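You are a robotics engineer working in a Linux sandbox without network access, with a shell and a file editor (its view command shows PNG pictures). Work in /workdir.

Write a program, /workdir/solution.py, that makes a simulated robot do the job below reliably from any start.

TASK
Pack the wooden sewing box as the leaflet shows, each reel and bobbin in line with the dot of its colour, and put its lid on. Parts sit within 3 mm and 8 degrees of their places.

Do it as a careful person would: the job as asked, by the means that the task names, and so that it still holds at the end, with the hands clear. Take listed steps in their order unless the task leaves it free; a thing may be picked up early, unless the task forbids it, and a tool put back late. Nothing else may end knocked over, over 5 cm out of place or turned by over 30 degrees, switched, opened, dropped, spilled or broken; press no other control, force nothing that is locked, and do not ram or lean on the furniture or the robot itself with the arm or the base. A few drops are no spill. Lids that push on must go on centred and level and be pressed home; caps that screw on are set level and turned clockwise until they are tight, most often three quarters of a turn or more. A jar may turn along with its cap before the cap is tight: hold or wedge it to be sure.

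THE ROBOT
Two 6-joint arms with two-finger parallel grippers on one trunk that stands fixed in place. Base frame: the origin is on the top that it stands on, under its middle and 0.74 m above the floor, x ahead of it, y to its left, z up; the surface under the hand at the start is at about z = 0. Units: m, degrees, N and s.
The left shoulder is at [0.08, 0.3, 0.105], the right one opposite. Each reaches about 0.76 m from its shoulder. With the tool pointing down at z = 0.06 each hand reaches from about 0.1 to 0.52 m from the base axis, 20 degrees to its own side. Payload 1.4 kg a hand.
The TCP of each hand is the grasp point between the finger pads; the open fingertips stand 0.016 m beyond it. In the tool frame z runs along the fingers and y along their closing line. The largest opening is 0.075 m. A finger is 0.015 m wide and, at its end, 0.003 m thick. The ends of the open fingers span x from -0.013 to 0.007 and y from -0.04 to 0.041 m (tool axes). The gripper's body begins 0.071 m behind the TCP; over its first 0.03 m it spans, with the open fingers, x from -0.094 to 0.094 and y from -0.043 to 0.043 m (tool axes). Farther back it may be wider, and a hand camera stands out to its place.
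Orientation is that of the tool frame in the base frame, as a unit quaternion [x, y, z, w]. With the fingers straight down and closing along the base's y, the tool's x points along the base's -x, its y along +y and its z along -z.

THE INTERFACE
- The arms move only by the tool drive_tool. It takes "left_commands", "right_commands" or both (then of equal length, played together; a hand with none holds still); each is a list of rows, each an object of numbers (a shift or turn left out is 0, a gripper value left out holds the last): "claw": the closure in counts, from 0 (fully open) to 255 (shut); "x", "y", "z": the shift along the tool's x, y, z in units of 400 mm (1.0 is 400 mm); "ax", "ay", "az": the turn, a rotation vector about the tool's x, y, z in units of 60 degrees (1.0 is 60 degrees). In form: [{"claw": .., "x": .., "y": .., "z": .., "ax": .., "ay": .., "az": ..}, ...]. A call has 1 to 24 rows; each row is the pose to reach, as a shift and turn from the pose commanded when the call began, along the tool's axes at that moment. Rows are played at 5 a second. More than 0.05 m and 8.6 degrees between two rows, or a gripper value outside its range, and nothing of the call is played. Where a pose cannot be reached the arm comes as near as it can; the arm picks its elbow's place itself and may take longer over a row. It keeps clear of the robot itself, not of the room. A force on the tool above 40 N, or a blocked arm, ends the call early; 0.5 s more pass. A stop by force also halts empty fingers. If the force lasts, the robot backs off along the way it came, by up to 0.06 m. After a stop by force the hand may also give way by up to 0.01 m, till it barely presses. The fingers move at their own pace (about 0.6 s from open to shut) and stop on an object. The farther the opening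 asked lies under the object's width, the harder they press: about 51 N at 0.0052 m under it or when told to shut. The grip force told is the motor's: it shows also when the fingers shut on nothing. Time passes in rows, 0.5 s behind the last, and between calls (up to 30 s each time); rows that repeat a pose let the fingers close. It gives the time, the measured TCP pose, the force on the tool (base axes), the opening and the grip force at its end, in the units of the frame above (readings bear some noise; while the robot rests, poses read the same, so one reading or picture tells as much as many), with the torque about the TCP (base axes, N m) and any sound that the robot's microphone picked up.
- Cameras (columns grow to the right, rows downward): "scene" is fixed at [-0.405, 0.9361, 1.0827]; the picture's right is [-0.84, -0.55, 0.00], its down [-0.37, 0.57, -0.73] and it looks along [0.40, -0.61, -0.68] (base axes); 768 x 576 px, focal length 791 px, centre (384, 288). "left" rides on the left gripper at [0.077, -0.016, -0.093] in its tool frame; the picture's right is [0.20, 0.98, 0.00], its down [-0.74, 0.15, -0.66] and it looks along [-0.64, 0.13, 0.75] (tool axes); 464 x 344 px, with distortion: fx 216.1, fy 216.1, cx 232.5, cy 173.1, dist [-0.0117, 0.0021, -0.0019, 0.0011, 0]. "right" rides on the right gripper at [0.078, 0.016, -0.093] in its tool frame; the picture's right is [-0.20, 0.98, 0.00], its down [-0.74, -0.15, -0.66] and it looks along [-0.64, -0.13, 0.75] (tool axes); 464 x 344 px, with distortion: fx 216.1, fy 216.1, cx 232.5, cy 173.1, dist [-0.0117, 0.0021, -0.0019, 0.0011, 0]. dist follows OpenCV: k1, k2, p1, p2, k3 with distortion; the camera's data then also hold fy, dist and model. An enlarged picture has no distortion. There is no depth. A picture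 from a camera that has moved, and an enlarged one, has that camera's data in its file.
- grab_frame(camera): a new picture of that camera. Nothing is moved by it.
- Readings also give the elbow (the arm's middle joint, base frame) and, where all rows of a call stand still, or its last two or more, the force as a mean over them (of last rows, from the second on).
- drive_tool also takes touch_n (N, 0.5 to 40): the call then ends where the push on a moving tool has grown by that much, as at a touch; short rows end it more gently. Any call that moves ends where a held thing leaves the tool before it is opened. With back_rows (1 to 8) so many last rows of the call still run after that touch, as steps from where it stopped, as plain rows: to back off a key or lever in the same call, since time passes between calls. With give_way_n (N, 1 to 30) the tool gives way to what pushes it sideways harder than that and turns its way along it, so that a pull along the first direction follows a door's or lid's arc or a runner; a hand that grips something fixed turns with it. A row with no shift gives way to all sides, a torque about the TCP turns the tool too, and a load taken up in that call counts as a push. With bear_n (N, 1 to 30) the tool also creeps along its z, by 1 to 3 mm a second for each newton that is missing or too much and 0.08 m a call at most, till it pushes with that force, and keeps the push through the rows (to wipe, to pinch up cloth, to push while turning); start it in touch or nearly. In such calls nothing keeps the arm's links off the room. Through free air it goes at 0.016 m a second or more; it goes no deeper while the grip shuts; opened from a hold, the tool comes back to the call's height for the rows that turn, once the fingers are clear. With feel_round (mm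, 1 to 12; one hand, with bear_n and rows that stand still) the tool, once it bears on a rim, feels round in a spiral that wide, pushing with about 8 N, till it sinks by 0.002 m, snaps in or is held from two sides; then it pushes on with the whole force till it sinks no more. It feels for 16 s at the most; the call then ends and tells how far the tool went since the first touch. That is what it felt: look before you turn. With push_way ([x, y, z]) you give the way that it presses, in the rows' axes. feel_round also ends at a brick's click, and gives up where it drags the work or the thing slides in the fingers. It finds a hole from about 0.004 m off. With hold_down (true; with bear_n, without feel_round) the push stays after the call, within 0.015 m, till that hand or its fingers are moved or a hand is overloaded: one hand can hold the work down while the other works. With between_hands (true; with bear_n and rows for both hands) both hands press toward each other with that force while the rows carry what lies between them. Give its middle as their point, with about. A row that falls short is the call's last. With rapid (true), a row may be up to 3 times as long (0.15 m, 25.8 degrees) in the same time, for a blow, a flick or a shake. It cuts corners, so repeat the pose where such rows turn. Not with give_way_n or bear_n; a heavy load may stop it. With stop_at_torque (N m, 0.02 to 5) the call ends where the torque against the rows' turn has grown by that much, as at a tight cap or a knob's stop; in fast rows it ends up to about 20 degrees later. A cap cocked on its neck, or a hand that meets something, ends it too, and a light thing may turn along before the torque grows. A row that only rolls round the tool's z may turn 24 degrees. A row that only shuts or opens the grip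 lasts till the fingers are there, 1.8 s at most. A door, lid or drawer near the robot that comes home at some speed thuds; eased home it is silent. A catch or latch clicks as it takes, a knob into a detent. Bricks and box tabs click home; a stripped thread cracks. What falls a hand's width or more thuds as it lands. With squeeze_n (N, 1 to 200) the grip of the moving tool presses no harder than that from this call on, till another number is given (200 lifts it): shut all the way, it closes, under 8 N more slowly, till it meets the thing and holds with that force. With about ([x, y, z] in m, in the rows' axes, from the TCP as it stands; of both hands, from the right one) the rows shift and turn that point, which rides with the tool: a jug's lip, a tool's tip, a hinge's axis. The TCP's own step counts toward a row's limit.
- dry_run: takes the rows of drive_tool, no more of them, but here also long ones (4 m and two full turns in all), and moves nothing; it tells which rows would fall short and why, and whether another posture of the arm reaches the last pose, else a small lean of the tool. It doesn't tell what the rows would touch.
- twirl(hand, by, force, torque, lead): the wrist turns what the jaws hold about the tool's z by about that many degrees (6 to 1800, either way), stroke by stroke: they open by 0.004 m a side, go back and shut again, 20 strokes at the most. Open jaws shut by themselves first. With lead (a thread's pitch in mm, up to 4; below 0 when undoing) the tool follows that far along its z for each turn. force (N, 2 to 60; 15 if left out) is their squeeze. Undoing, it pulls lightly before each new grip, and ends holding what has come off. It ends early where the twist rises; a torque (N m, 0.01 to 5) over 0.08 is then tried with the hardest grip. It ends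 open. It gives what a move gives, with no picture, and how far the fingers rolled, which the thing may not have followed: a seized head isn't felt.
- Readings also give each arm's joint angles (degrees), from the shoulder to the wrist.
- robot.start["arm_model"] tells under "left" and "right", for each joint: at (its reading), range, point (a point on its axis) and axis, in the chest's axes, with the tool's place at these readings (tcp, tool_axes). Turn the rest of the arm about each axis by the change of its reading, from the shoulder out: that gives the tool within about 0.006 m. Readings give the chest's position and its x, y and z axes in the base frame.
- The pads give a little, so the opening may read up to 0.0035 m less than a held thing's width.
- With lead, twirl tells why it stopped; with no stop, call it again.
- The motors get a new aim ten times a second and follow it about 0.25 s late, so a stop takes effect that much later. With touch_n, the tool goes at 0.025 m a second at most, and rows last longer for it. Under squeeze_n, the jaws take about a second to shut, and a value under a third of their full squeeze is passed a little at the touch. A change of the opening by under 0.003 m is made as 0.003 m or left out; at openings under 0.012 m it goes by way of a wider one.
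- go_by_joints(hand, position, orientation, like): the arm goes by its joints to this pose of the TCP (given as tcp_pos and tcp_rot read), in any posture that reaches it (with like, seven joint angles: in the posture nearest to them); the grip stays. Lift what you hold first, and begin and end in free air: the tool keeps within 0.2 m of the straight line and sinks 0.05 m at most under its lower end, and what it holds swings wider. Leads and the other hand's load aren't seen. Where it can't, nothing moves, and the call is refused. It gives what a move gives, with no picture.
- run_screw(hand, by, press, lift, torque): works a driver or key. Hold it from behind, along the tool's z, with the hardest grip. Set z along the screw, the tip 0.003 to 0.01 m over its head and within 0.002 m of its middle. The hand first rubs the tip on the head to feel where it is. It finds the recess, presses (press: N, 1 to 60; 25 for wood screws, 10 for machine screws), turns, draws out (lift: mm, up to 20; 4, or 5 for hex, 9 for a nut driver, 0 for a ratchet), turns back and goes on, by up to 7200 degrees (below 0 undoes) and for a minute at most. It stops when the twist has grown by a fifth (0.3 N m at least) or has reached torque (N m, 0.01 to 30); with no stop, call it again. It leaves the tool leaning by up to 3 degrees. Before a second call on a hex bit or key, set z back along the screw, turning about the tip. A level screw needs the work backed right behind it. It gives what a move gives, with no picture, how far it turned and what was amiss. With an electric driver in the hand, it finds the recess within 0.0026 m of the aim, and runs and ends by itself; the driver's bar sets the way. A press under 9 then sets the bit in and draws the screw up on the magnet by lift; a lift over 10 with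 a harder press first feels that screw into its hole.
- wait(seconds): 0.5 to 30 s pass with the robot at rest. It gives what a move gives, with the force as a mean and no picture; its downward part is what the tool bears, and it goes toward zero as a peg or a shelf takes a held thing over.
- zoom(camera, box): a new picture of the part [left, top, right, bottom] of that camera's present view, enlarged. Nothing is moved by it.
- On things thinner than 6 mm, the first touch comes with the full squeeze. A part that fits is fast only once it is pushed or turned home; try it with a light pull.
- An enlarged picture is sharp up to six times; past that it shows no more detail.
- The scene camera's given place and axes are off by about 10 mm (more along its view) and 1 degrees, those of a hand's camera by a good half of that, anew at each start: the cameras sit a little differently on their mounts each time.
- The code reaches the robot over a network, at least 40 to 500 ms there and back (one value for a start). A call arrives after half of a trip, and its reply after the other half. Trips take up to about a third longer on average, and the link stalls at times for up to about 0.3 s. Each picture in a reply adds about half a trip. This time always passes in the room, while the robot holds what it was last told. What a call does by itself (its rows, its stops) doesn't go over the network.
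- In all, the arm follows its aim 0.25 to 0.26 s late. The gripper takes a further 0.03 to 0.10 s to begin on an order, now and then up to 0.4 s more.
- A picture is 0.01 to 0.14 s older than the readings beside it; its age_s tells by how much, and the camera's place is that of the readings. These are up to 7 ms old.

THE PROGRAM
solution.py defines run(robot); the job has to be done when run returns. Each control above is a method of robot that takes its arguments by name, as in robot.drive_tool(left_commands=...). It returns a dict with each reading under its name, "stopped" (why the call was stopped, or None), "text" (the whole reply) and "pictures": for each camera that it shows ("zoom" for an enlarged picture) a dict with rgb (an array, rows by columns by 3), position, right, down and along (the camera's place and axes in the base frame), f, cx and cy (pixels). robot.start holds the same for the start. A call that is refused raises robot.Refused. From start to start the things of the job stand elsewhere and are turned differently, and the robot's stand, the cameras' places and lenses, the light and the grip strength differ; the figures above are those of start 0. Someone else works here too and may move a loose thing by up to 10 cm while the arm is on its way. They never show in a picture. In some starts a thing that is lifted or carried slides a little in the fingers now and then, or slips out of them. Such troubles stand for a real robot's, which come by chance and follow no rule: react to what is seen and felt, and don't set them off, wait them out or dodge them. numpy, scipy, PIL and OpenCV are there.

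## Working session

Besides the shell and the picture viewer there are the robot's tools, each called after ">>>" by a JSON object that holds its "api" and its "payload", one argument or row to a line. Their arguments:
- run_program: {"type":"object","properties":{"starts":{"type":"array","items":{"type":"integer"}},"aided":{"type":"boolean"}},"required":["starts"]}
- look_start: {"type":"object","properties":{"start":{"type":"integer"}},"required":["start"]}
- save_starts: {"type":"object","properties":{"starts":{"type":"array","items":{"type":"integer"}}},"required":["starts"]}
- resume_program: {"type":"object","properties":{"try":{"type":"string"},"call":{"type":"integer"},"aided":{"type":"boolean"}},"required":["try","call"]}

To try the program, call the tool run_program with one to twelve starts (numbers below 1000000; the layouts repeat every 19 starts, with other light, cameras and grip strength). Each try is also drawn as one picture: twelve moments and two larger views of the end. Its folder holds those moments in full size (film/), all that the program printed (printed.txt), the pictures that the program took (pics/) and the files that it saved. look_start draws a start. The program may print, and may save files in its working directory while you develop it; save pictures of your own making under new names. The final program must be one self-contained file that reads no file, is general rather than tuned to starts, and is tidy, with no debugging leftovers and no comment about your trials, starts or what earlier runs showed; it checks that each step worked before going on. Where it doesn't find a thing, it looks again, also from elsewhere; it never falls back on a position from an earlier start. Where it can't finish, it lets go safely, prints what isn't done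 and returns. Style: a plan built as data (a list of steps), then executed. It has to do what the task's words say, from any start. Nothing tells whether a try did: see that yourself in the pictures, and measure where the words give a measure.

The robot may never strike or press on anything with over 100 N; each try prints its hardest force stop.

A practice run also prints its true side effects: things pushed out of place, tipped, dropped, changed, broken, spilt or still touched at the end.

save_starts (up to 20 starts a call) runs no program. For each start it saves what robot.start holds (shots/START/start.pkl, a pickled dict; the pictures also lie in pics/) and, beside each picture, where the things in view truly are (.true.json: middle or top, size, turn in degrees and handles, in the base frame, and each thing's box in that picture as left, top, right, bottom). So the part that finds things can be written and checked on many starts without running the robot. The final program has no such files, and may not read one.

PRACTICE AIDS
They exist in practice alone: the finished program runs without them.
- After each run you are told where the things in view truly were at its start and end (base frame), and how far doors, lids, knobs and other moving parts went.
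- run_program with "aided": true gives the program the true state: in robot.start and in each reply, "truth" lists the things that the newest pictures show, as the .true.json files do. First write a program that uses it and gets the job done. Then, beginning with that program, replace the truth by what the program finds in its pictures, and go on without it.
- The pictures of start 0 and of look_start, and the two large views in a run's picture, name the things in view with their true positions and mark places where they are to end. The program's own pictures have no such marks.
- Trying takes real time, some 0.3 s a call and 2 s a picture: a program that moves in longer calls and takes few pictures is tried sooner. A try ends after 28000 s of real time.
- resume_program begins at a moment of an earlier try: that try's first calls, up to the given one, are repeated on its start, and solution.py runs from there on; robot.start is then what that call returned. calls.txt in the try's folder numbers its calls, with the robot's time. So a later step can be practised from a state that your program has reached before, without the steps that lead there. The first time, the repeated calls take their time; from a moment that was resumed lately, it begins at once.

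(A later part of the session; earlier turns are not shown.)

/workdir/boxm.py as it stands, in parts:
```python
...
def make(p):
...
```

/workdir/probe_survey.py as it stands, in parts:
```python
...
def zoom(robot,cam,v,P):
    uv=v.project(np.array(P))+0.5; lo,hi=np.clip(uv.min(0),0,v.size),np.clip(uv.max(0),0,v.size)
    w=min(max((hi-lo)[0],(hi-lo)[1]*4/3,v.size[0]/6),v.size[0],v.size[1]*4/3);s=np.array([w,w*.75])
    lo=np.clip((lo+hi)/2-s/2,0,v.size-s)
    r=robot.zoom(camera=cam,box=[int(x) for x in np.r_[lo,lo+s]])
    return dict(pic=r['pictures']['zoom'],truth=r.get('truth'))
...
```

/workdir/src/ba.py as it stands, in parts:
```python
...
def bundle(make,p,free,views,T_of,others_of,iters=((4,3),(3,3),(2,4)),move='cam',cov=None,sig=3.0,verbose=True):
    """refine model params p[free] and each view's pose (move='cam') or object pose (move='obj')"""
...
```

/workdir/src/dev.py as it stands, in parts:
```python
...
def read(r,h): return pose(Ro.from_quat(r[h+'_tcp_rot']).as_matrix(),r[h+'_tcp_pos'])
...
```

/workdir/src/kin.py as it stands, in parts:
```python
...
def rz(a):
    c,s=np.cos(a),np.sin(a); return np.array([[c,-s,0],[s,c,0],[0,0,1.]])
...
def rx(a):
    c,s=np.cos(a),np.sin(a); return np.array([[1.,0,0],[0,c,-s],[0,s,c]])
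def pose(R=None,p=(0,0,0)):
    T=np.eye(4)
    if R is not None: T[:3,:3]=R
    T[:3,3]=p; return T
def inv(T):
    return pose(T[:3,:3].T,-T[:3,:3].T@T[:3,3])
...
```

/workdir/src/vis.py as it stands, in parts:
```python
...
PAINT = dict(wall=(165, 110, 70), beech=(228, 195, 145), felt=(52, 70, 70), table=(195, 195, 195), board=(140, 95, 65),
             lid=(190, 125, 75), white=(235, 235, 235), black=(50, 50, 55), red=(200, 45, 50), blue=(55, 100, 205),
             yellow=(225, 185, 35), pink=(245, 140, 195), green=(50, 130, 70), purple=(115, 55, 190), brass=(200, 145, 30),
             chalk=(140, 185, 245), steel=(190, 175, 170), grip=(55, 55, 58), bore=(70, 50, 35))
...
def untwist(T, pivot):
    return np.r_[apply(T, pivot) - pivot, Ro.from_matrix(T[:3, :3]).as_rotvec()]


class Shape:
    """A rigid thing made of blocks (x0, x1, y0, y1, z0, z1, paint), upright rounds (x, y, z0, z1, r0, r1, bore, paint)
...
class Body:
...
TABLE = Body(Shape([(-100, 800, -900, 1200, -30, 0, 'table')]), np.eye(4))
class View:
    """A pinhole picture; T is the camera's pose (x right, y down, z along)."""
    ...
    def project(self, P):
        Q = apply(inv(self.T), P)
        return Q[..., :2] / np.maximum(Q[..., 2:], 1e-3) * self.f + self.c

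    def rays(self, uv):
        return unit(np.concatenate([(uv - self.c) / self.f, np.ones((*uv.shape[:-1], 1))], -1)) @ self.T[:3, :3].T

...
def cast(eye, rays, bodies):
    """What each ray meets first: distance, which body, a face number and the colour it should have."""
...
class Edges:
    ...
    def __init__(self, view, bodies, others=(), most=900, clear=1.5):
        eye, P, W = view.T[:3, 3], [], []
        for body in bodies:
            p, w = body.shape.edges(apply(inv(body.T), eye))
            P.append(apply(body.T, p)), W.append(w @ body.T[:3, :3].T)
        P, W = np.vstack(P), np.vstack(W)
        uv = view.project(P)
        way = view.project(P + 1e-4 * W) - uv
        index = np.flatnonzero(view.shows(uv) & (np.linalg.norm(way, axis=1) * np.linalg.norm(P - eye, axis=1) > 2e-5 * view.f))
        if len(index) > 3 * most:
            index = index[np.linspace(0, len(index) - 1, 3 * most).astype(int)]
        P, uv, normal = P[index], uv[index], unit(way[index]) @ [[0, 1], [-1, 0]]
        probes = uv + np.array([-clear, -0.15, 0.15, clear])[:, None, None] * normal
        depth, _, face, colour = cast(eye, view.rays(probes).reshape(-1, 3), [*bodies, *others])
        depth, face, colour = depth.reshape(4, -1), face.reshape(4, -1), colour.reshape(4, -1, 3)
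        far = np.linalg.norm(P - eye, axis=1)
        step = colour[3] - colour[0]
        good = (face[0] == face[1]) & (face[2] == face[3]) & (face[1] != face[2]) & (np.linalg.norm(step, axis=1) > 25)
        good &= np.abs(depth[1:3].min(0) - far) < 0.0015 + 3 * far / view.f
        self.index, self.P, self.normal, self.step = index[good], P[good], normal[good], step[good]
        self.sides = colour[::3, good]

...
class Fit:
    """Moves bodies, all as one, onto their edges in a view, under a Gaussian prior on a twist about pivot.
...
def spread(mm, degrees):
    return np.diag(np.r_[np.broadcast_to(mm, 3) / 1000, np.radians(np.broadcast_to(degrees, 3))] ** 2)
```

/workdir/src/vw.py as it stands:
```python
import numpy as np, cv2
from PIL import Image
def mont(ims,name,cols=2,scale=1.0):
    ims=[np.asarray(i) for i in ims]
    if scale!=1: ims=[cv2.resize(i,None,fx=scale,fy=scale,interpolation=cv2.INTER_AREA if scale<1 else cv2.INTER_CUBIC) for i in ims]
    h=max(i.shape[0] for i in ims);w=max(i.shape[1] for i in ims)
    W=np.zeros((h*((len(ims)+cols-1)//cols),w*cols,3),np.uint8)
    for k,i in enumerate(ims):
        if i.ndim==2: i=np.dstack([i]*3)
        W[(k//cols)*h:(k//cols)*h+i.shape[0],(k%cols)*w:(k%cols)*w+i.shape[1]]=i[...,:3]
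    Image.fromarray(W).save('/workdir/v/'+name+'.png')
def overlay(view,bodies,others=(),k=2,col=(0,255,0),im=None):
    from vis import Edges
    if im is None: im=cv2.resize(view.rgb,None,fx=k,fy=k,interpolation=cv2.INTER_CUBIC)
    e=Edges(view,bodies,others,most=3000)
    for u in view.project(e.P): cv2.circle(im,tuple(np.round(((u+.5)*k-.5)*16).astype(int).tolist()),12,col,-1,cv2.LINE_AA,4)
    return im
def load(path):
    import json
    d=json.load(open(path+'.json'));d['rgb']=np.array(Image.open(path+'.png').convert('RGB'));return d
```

View /workdir/v/a.png

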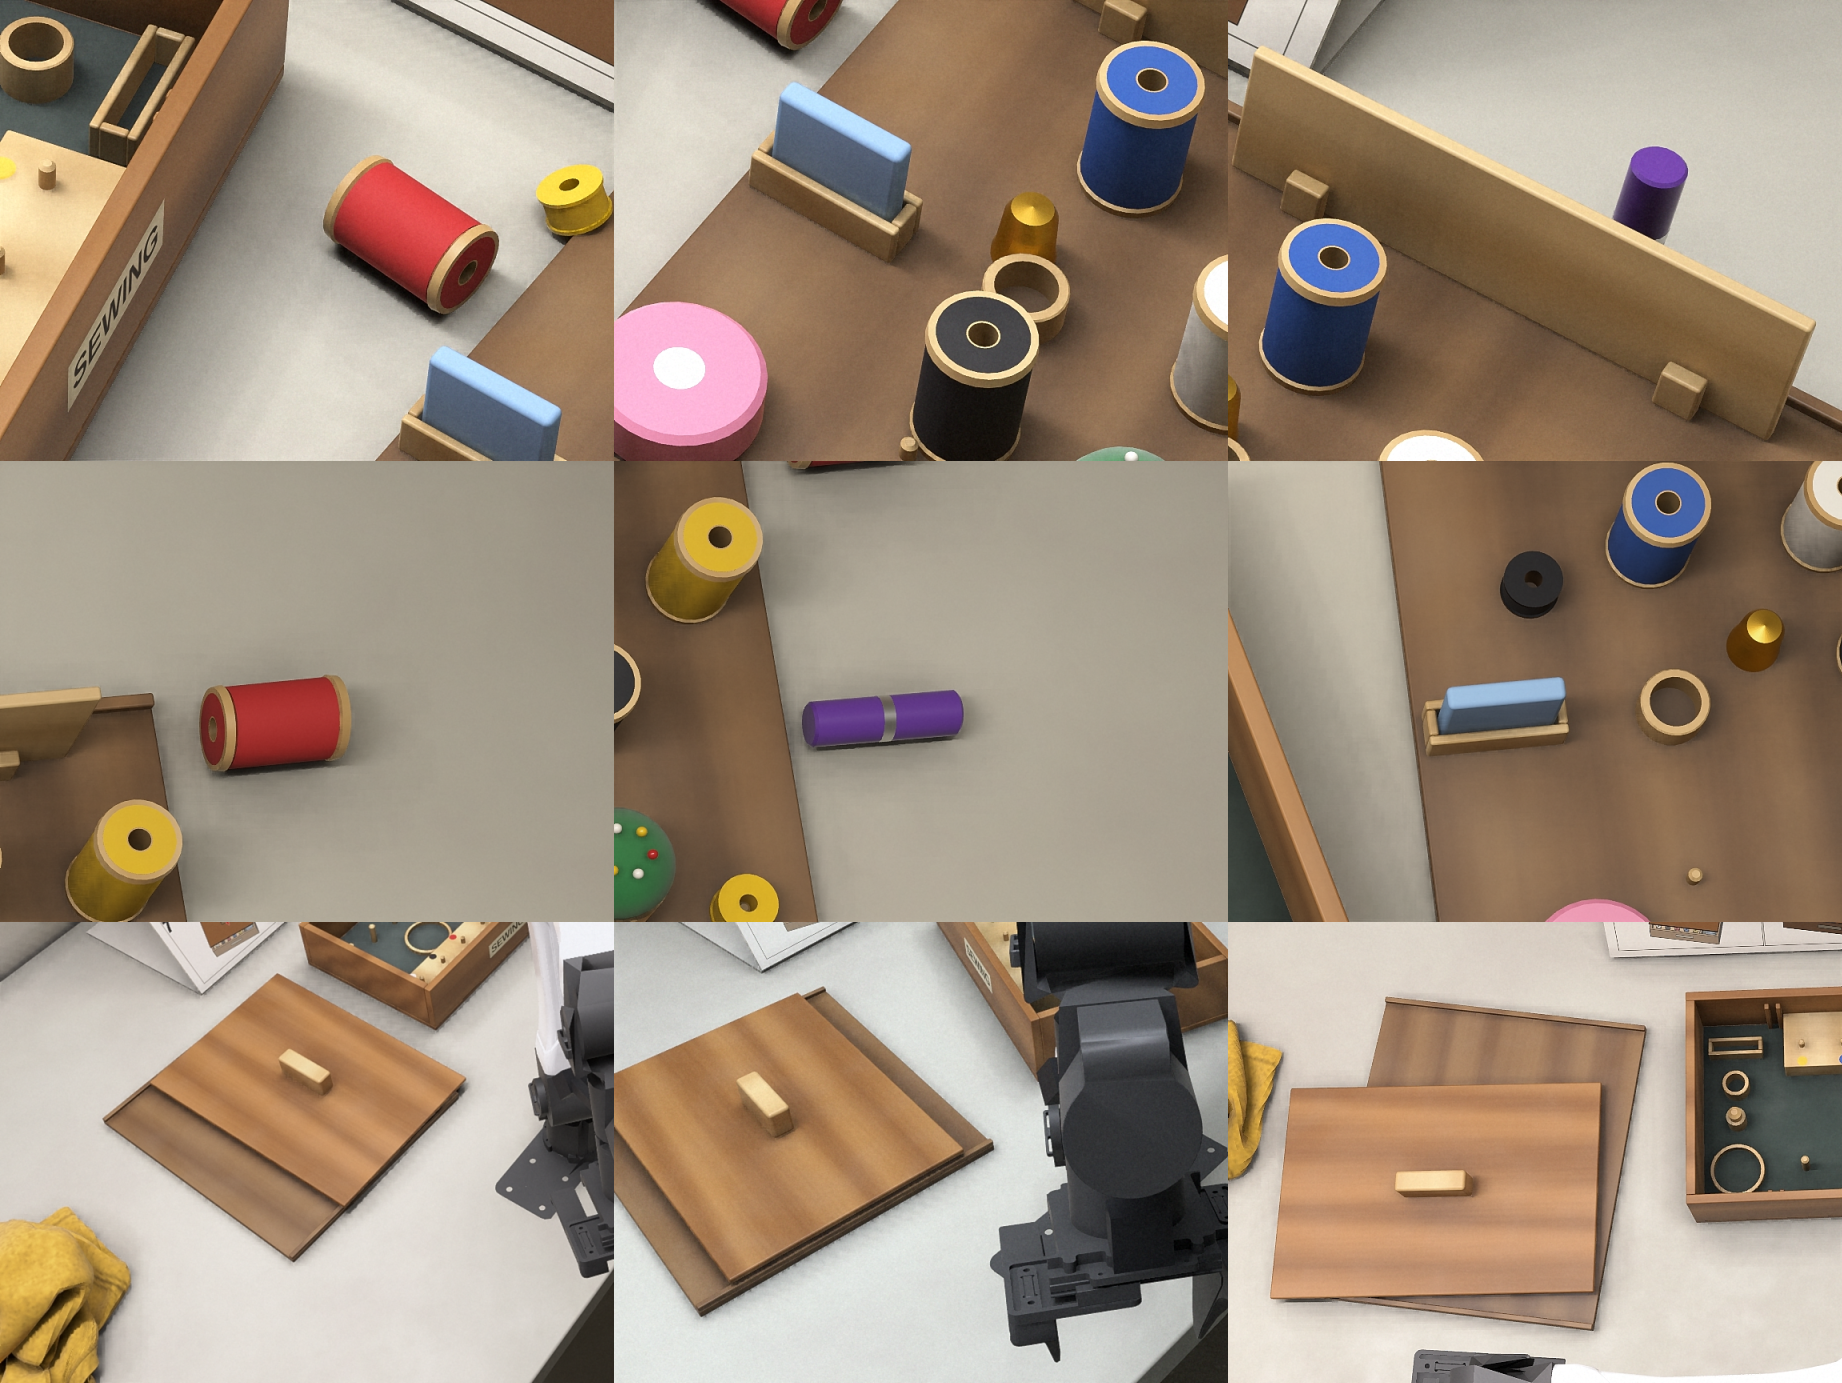

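```bash
cd /workdir
python - <<'E'
import re
s=open('/workdir/src/vis.py').read()
s=s.replace("""        depth, _, face, colour = cast(eye, view.rays(probes).reshape(-1, 3), [*bodies, *others])
        depth, face, colour = depth.reshape(4, -1), face.reshape(4, -1), colour.reshape(4, -1, 3)
        far = np.linalg.norm(P - eye, axis=1)
        step = colour[3] - colour[0]
        good = (face[0] == face[1]) & (face[2] == face[3]) & (face[1] != face[2]) & (np.linalg.norm(step, axis=1) > 25)
""","""        depth, _, _, colour = cast(eye, view.rays(probes).reshape(-1, 3), [*bodies, *others])
        depth, colour = depth.reshape(4, -1), colour.reshape(4, -1, 3)
        far = np.linalg.norm(P - eye, axis=1)
        step, change = colour[3] - colour[0], np.linalg.norm(np.diff(colour, axis=0), axis=2)
        good = (change[1] > 30) & (change[0] + change[2] < 0.3 * change[1])
""")
open('/workdir/src/vis.py','w').write(s)
E
cat > partm.py <<'E'
import sys; sys.path.insert(0,'src')
from vis import *
def lathe(rows):
    return Shape(rounds=[(0,0,*r) for r in rows],pitch=1.0)
P={}
P['reel']=dict(R=15,H=44,c=1,cr=14,f=3,t=13.8,l=12.4,li=4.7,b=4)
def reel(p,col):
    g=type('P',(),p);H=g.H
    return lathe([(0,g.c,g.cr,g.R,g.b,'beech'),(g.c,g.f,g.R,g.R,g.b,'beech'),(g.f,H-g.f,g.t,g.t,g.b,col),(H-g.f,H-g.c,g.R,g.R,g.b,'beech'),(H-g.c,H,g.R,g.cr,g.b,'beech'),(H,H+.1,g.l,g.l,g.li,col),(-.1,0,g.l,g.l,g.li,col)])
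P['bobbin']=dict(R=10,H=12,f=1.2,t=9,b=3)
def bobbin(p,col):
    g=type('P',(),p);H=g.H
    return lathe([(0,g.f,g.R,g.R,g.b,col),(g.f,H-g.f,g.t,g.t,g.b,col),(H-g.f,H,g.R,g.R,g.b,col)])
P['tape']=dict(R=24,H=18,c=1.5,cr=22.3,d=7.2)
def tape(p,col):
    g=type('P',(),p);H=g.H
    return lathe([(0,g.c,g.cr,g.R,0,'pink'),(g.c,H-g.c,g.R,g.R,0,'pink'),(H-g.c,H,g.R,g.cr,0,'pink'),(H,H+.1,g.d,g.d,0,'white')])
P['cushion']=dict(R=20,h=17,r=19,zc=21,rz=18)
def cushion(p,col):
    g=type('P',(),p);a=np.radians([-15,10,30,48,64,78,89]);z=g.zc+g.rz*np.sin(a);r=g.r*np.cos(a)
    return lathe([(0,g.h,g.R,g.R,0,'beech')]+[(z[i],z[i+1],r[i],r[i+1],0,'green') for i in range(6)])
P['tube']=dict(R=8,H=52,c=1,cr=7,b0=24,b1=28)
def tube(p,col):
    g=type('P',(),p);H=g.H
    return lathe([(0,g.c,g.cr,g.R,0,'purple'),(g.c,g.b0,g.R,g.R,0,'purple'),(g.b0,g.b1,g.R,g.R,0,'steel'),(g.b1,H-g.c,g.R,g.R,0,'purple'),(H-g.c,H,g.R,g.cr,0,'purple')])
P['thimble']=dict(R=9,z0=1.5,r1=8.2,z1=4,r2=7.4,z2=16,r3=6,z3=21,H=22)
def thimble(p,col):
    g=type('P',(),p)
    return lathe([(0,g.z0,g.R,g.R,6.5,'brass'),(g.z0,g.z1,g.R,g.r1,6.5,'brass'),(g.z1,g.z2,g.r1,g.r2,6.5,'brass'),(g.z2,g.z3,g.r2,g.r3,0,'brass'),(g.z3,g.H,g.r3,.1,0,'gold')])
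P['chalk']=dict(X=20,Y=4,H=40)
def chalk(p,col):
    g=type('P',(),p);return Shape([(-g.X,g.X,-g.Y,g.Y,0,g.H,'chalk')],pitch=1.0)
PAINT['gold']=(250,200,80);PAINT['brass']=(215,135,15)
E
cat > t.py <<'E'
from partm import *
from vw import *
from ba import bundle
import glob,json,pickle,partm
COL=['white','black','red','blue','yellow']
data={k:[] for k in P}
for s in (1,4,14):
    th=json.load(open(f'shots/{s}/pics/000_scene.true.json'))['things']
    cols={};n={}
    for t in th:
        k=[k for k in P if k in t['name']]
        if k: n[k[0]]=n.get(k[0],-1)+1;t['k']=k[0];t['col']=COL[n[k[0]]%5]
    th=[t for t in th if 'k' in t]
    sh={k:getattr(partm,k) for k in P}
    def posed(t):
        H={'reel':44,'bobbin':12,'tape':18,'cushion':40,'tube':52,'thimble':22,'chalk':40}[t['k']]/1e3
        R=rz(np.radians(t['yaw']))
        if t['tilt']>60: R=rz(np.radians(t['yaw']))@rx(np.pi/2)
        return pose(R,t['centre']-R@(0,0,H/2))
    bodies=[Body(sh[t['k']](P[t['k']],t['col']),posed(t)) for t in th]
    y=-.065;board=Body(Shape([(-140,140,-120,120,0,6,'board')]),pose(None,(.365,y,0)))
    for f in sorted(glob.glob(f'runs/007_start{s}/pics/*zoom.png'))[3:]:
        v=View(load(f[:-4]));hand=v.size[0]<500
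        d=[np.linalg.norm(v.project(b.centre)-v.size/2) for b in bodies];i=int(np.argmin(d));t=th[i]
        if d[i]>150 or 5<t['tilt']<60: continue
        oth=[b for j,b in enumerate(bodies) if j!=i]+[board,TABLE]
        # move camera, with everything else
        best=None
        for rep in range(2):
            ft=Fit(v,[bodies[i]],oth,bodies[i].centre,spread([8,8,5] if hand else [14,14,3],2) if rep==0 else spread(3,2));v.T=inv(ft.motion)@v.T
        print(s,f[-12:-9],t['k'],t['col'],'H' if hand else 'S',round(ft.score,2),ft.count,end=' | ')
        if ft.score>.35: data[t['k']].append((v,bodies[i].T,oth,t['col'],hand))
pickle.dump(data,open('partdata.pkl','wb'))
ims=[]
for k in P:
    for v,T,oth,col,hand in ([d for d in data[k] if d[4]]+data[k])[:4]:
        im=overlay(v,[Body(getattr(partm,k)(P[k],col),T)],oth,k=1);ims.append(cv2.resize(im,(464,348)))
mont(ims,'a',6,.7)
E
python t.py
```

```text
1 010 reel white S 0.24 470 | 1 011 bobbin white S 0.61 154 | 1 012 reel black S 0.55 507 | 1 013 bobbin black S 0.79 121 | 1 014 reel red S 0.36 513 | 1 015 bobbin red S 0.71 124 | 1 017 reel blue S 0.51 460 | 1 018 bobbin blue S 0.5 98 | 1 019 reel yellow S 0.57 559 | 1 020 bobbin yellow S 0.84 137 | 1 021 tape white S 0.79 479 | 1 022 cushion white S 0.27 302 | 1 023 thimble white S 0.07 193 | 1 024 tube white S 0.84 277 | 1 025 chalk white S 0.57 172 | 1 028 reel white H 0.42 453 | 1 030 bobbin white H 0.05 102 | 1 033 reel black H 0.4 568 | 1 035 bobbin black H 0.53 187 | 1 038 reel red H 0.37 347 | 1 040 bobbin red H 0.88 92 | 1 043 reel blue H 0.4 452 | 1 045 reel yellow H 0.42 458 | 1 047 bobbin yellow H 0.6 182 | 1 050 tape white H 0.27 431 | 1 052 cushion white H 0.16 341 | 1 055 cushion white H 0.37 322 | 1 057 thimble white H 0.05 259 | 1 060 thimble white H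 0.06 214 | 1 062 tube white H 0.48 324 | 1 065 tube white H 0.75 348 | 1 067 chalk white H 0.28 169 | 4 010 reel white S 0.51 553 | 4 011 bobbin white S 0.49 156 | 4 012 reel black S 0.43 605 | 4 013 bobbin black S 0.39 155 | 4 014 reel red S 0.43 465 | 4 015 bobbin red S 0.56 117 | 4 016 reel blue S 0.44 570 | 4 017 bobbin blue S 0.58 126 | 4 018 reel yellow S 0.47 528 | 4 019 bobbin yellow S 0.56 148 | 4 020 tape white S 0.67 603 | 4 021 cushion white S 0.38 331 | 4 022 thimble white S 0.71 197 | 4 023 tube white S 0.81 379 | 4 024 chalk white S 0.64 171 | 4 026 reel white H 0.4 521 | 4 029 bobbin white H 0.14 192 | 4 031 reel black H 0.38 588 | 4 033 bobbin black H 0.62 171 | 4 036 reel red H 0.43 532 | 4 038 reel blue H 0.33 562 | 4 040 reel yellow H 0.44 557 | 4 043 bobbin yellow H 0.11 181 | 4 045 cushion white H 0.23 314 | 4 047 cushion white H 0.38 336 | 4 050 thimble white H 0.72 116 | 4 052 thimble white H 0.51 178 | 4 055 tube white H 0.74 391 | 4 057 tube white H 0.78 393 | 4 059 chalk white H 0.63 172 | 14 010 reel white S 0.04 557 | 14 011 bobbin white S 0.03 133 | 14 012 reel black S 0.04 549 | 14 014 reel red S 0.13 571 | 14 015 bobbin red S 0.02 172 | 14 016 reel blue S 0.04 558 | 14 017 bobbin blue S 0.02 177 | 14 018 reel yellow S 0.02 587 | 14 020 tape white S 0.01 635 | 14 021 cushion white S 0.03 333 | 14 022 thimble white S 0.06 256 | 14 023 tube white S 0.05 396 | 14 024 chalk white S 0.07 222 | 14 027 reel white H 0.41 551 | 14 029 bobbin white H 0.94 88 | 14 031 reel black H 0.35 533 | 14 036 reel blue H 0.42 561 | 14 038 reel yellow H 0.47 566 | 14 041 tape white H 0.46 544 | 14 043 cushion white H 0.25 334 | 14 045 cushion white H 0.5 303 | 14 048 thimble white H 0.09 165 | 14 050 thimble white H 0.57 250 | 14 053 tube white H 0.62 400 | 14 055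 chalk white H 0.52 170 | 
```

View /workdir/v/a.png

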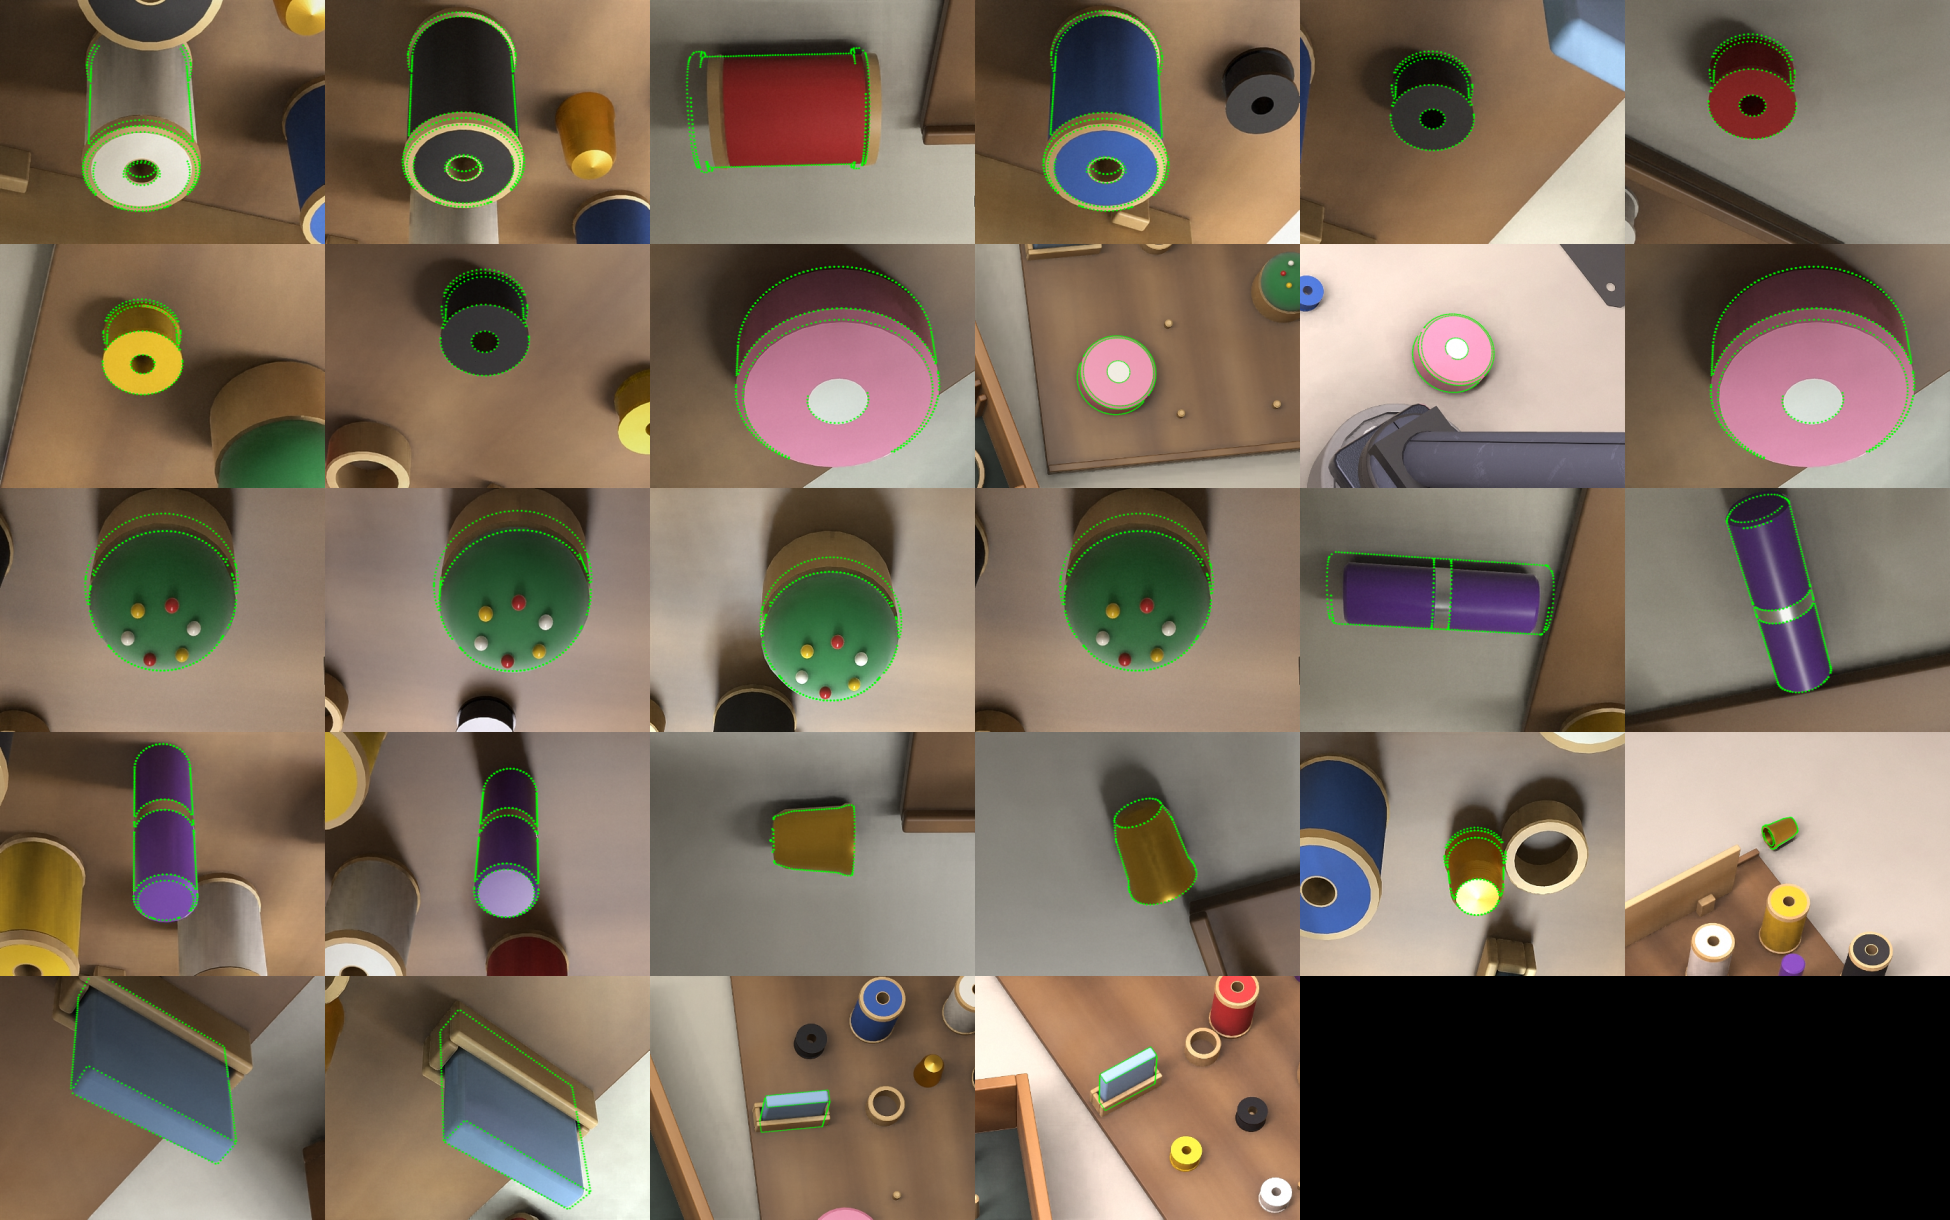

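```bash
cd /workdir && cat > statm.py <<'E'
import sys; sys.path.insert(0,'src')
from vis import *
import boxm,pickle,json
BOX=boxm.make(pickle.load(open('/workdir/boxfit2.pkl','rb'))[0])
B0=dict(X=140,Y=120,H=6,lw=5,lh=9,pr=2.5,ph=12,p0=-110,p1=-50,py=31,pp=62,sx=10,sy=31,sr=11.6,si=8.5,sh=20,kx=10,ky=93,kl=23.9,kw=7.9,kil=20.7,kiw=4.7,kh=20,dx=122,dy=60,dw=5,di=3.2,do=9,dh=18)
def board(p):
    g=type('P',(),p);F=g.H
    B=[(-g.X,g.X,-g.Y,g.Y,0,F,'board')]
    for s in (-1,1):
        B+=[(*sorted((s*g.X,s*(g.X-g.lw))),-g.Y,g.Y,F,g.lh,'board'),(*sorted((g.kx+s*g.kiw,g.kx+s*g.kw)),g.ky-g.kl,g.ky+g.kl,F,g.kh,'beech'),(g.kx-g.kiw,g.kx+g.kiw,*sorted((g.ky+s*g.kil,g.ky+s*g.kl)),F,g.kh,'beech')]
        for t in (-1,1): B+=[(*sorted((g.dx+s*g.di,g.dx+s*g.do)),t*g.dy-g.dw,t*g.dy+g.dw,F,g.dh,'beech')]
    R=[(g.sx,g.sy,F,g.sh,g.sr,g.sr,g.si,'beech')]+[(x,g.py-k*g.pp,F,g.ph,g.pr,g.pr,0,'beech') for x,k in ((g.p0,0),(g.p0,1),(g.p0,2),(g.p1,0),(g.p1,2))]
    return Shape(B,R)
def truth(s):
    th=json.load(open(f'/workdir/shots/{s}/pics/000_scene.true.json'))['things']
    b=th[0];c=[t for t in th if 'chalk' in t['name']][0]['centre']
    return pose(rz(np.radians(b['yaw'])),(*b['centre'][:2],0)),pose(None,(c[0]-.01,c[1]-.093,0)),th
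def rectify(v,x0,x1,y0,y1,z,res):
    X,Y=np.meshgrid(np.arange(x1,x0,-res),np.arange(y1,y0,-res),indexing='ij')
    uv=v.project(np.dstack([X,Y,np.full_like(X,z)])).astype(np.float32)
    return cv2.remap(v.rgb,uv,None,cv2.INTER_CUBIC)
E
cat > t.py <<'E'
from statm import *
from vw import *
ims=[];out={}
for s in range(19):
    v=View(load(f'shots/{s}/pics/000_scene'));Tb,Tp,th=truth(s)
    bs=[Body(BOX,Tb),Body(board(B0),Tp)];T0=v.T.copy()
    for rep in range(2):
        f=Fit(v,bs,[TABLE],v.T[:3,3],spread(12,1.0) if rep==0 else spread(6,.4));v.T=inv(f.motion)@v.T
    out[s]=v.T
    print(s,round(f.score,2),(untwist(v.T@inv(T0),T0[:3,3])*[1e3,1e3,1e3,57,57,57]).round(1),Tp[:2,3].round(3))
    if s in(1,2,5,12,16,9):
        im=rectify(v,-.12,.7,-.55,.8,0,.0015)
        for x in np.arange(-.1,.7,.1): cv2.line(im,(0,int((.7-x)/.0015)),(2000,int((.7-x)/.0015)),(0,255,0),1)
        for y in np.arange(-.5,.8,.1): cv2.line(im,(int((.8-y)/.0015),0),(int((.8-y)/.0015),2000),(0,255,0) if abs(y)>.01 else (255,0,0),1)
        ims.append(im)
pickle.dump(out,open('truecam.pkl','wb'))
mont(ims,'a',2,1)
E
python t.py
```

```text
0 0.55 [-1.7 -2.3 12.6  1.3  0.6 -0.4] [ 0.365 -0.165]
1 0.76 [-5.9 -4.7  5.9 -0.5 -0.3  0.7] [ 0.365 -0.065]
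2 0.55 [-2.  -5.9 15.7  0.3  0.6 -0.6] [ 0.365 -0.065]
3 0.61 [-10.6  -8.9 -16.6   0.6   0.3   0. ] [ 0.365 -0.065]
4 0.53 [ 1.7 -4.5 -7.9 -0.   0.7  0.2] [ 0.365 -0.065]
5 0.75 [-3.6 -2.6  9.  -0.7  0.4 -0.9] [ 0.365 -0.165]
6 0.79 [-5.8  3.1  3.2 -0.6  0.  -0.1] [ 0.365 -0.165]
7 0.49 [-5.2  7.3  3.6  0.9 -0.   0.2] [ 0.365 -0.215]
8 0.62 [-7.2 -1.  12.8 -0.4 -0.2  0.9] [ 0.365 -0.065]
9 0.71 [-2.9 -5.   7.9  0.7 -0.8 -0.1] [ 0.365 -0.065]
10 0.71 [-0.8  7.3  6.   0.   0.  -0.8] [ 0.365 -0.065]
11 0.67 [-8.9 -2.  16.4  0.   0.8 -0.2] [ 0.365 -0.065]
12 0.79 [ -2.1 -15.2   3.8  -0.4  -1.    0.4] [ 0.365 -0.165]
13 0.71 [ 0.1  9.7 -2.2 -0.1 -0.  -0.3] [ 0.315 -0.165]
14 0.77 [-8.1  4.5  6.2  1.1  0.8  0.1] [ 0.365 -0.065]
15 0.65 [ 4.6  2.8 -0.9  0.1 -1.   0.5] [ 0.365 -0.065]
16 0.81 [  3.8  -2.2 -18.9   0.3  -0.1   0.6] [ 0.365 -0.165]
17 0.82 [ -0.3   2.6 -19.   -0.2   0.    0.7] [ 0.315 -0.165]
18 0.76 [-2.2  3.9  4.   0.1 -0.6 -1.2] [ 0.365 -0.165]
```

View /workdir/v/a.png

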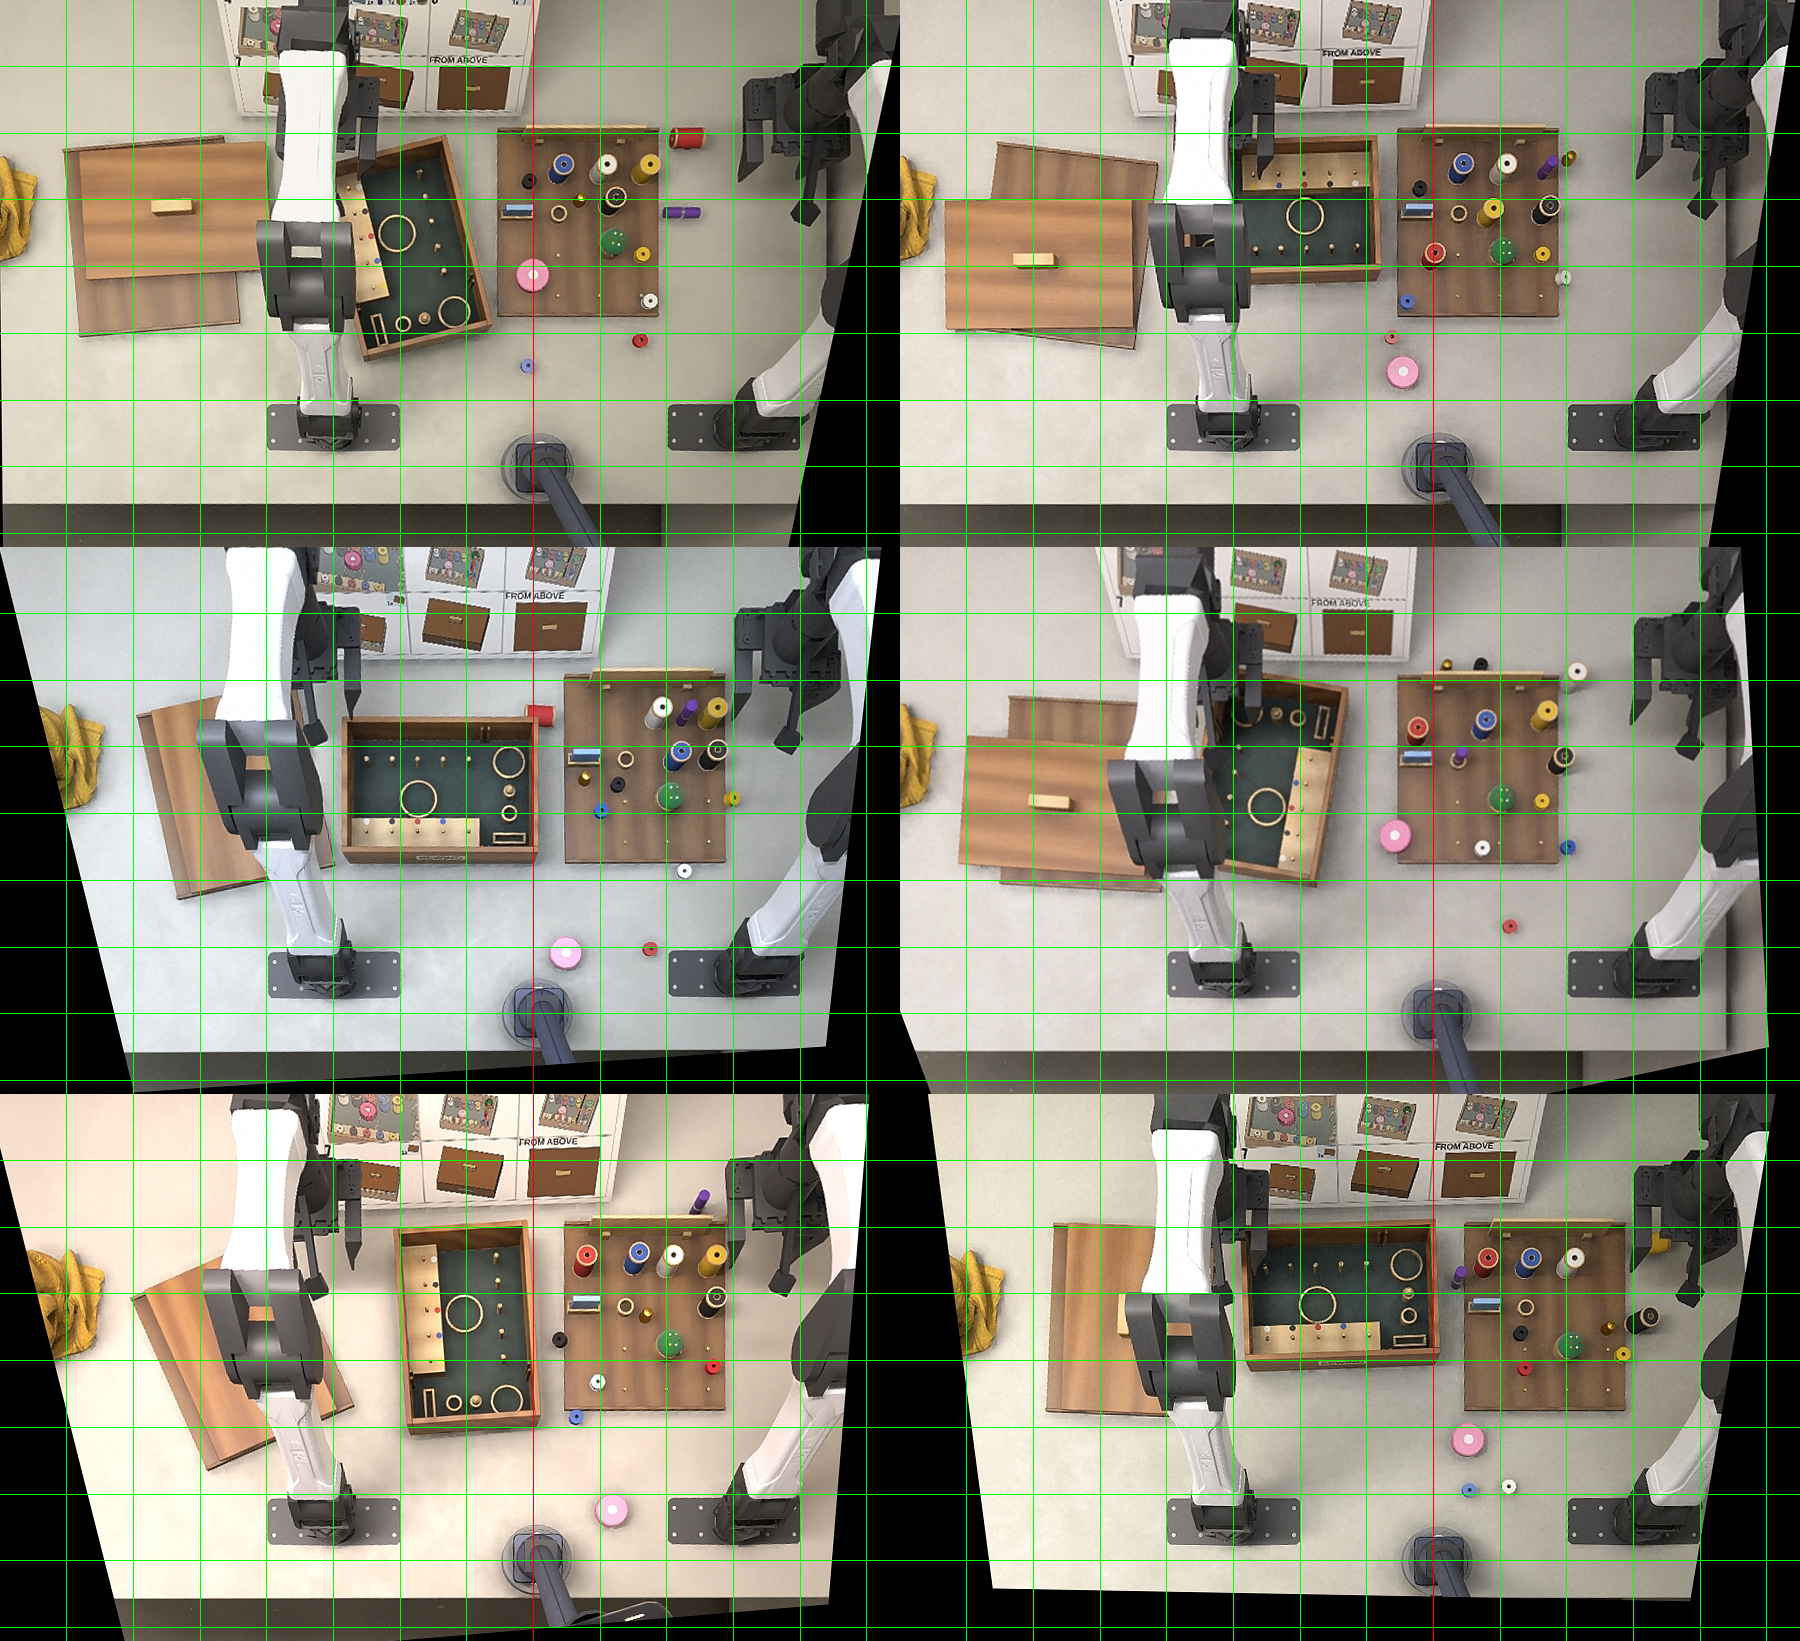

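```bash
cd /workdir && cat >> statm.py <<'E'
PAINT.update(plate=(85,85,92),foot=(140,140,142),paper=(245,245,245),print=(110,65,35))
S0=dict(x0=24,x1=93,y0=200,y1=400,h=2,r=50,ph=45,px=0,py=0)
def stand(p):
    g=type('P',(),p)
    return Shape([(g.x0,g.x1,g.y0,g.y1,0,g.h,'plate'),(g.x0,g.x1,-g.y1,-g.y0,0,g.h,'plate')],[(g.px,g.py,0,g.ph,g.r,g.r,0,'foot')])
L0=dict(X=138,Y=95,z0=6,z1=12,hx=30,hy=8,H=36)
def lid(p):
    g=type('P',(),p)
    return Shape([(-g.X,g.X,-g.Y,g.Y,g.z0,g.z1,'lid'),(-g.hx,g.hx,-g.hy,g.hy,g.z1,g.H,'beech'),(-129,129,-86,86,0,g.z0,'beech')])
E
cat > t.py <<'E'
from statm import *
from vw import *
from ba import bundle
cam=pickle.load(open('truecam.pkl','rb'))
views=[];Ts=[]
import glob
for s in (1,2,4,13,0,7):
    o=pickle.load(open(f'runs/006_start{s}/survey.pkl','rb'));Tb,Tp,th=truth(s)
    for k in ('far','near','right1','right2','right0'):
        if s in(0,7,13) and k in('far','near'): continue
        v=View(o[k]['pic'])
        if k[0]!='r': v.T=cam[s].copy()
        else:
            for rep in range(2):
                f=Fit(v,[Body(board(B0),Tp)],[TABLE],v.T[:3,3],spread(12,3) if rep==0 else spread(4,1));v.T=inv(f.motion)@v.T
            if f.score<.3: continue
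        views.append(v);Ts.append(Tp)
Tb,Tp,th=truth(14)
for f in sorted(glob.glob('runs/007_start14/pics/*zoom.png'))[:18]:
    v=View(load(f[:-4]));v.T=cam[14].copy();views.append(v);Ts.append(Tp)
Tb,Tp,th=truth(5)
for f in sorted(glob.glob('runs/003_start5/pics/*zoom.png')):
    v=View(load(f[:-4]))
    if v.size[0]>500: v.T=cam[5].copy();views.append(v);Ts.append(Tp)
print(len(views))
p=bundle(board,B0,[k for k in B0 if k not in('H',)],views,Ts,lambda i:[TABLE],iters=((8,3),(5,3),(3,3)),cov=spread(1.5,.15))
pickle.dump(p,open('boardfit.pkl','wb'))
mont([overlay(views[i],[Body(board(p),Ts[i])],[TABLE],k=1) for i in (0,-1,len(views)-10,len(views)-11,len(views)-12,len(views)-13)],'a',3,.8)
E
python t.py
```

```text
56
8 score 0.52 0.12 step 0.292
5 score 0.564 0.27 step 0.047
3 score 0.594 0.28 step 0.026
X=139.86, Y=119.78, lw=4.50, lh=9.58, pr=2.04, ph=11.36, p0=-110.36, p1=-50.33, py=31.45, pp=61.99, sx=9.83, sy=31.12, sr=11.94, si=8.79, sh=17.95, kx=9.79, ky=93.16, kl=23.83, kw=8.03, kil=20.89, kiw=4.70, kh=19.71, dx=119.55(±0.11), dy=60.10, dw=5.76, di=0.76, do=6.58, dh=19.45(±0.11)
```

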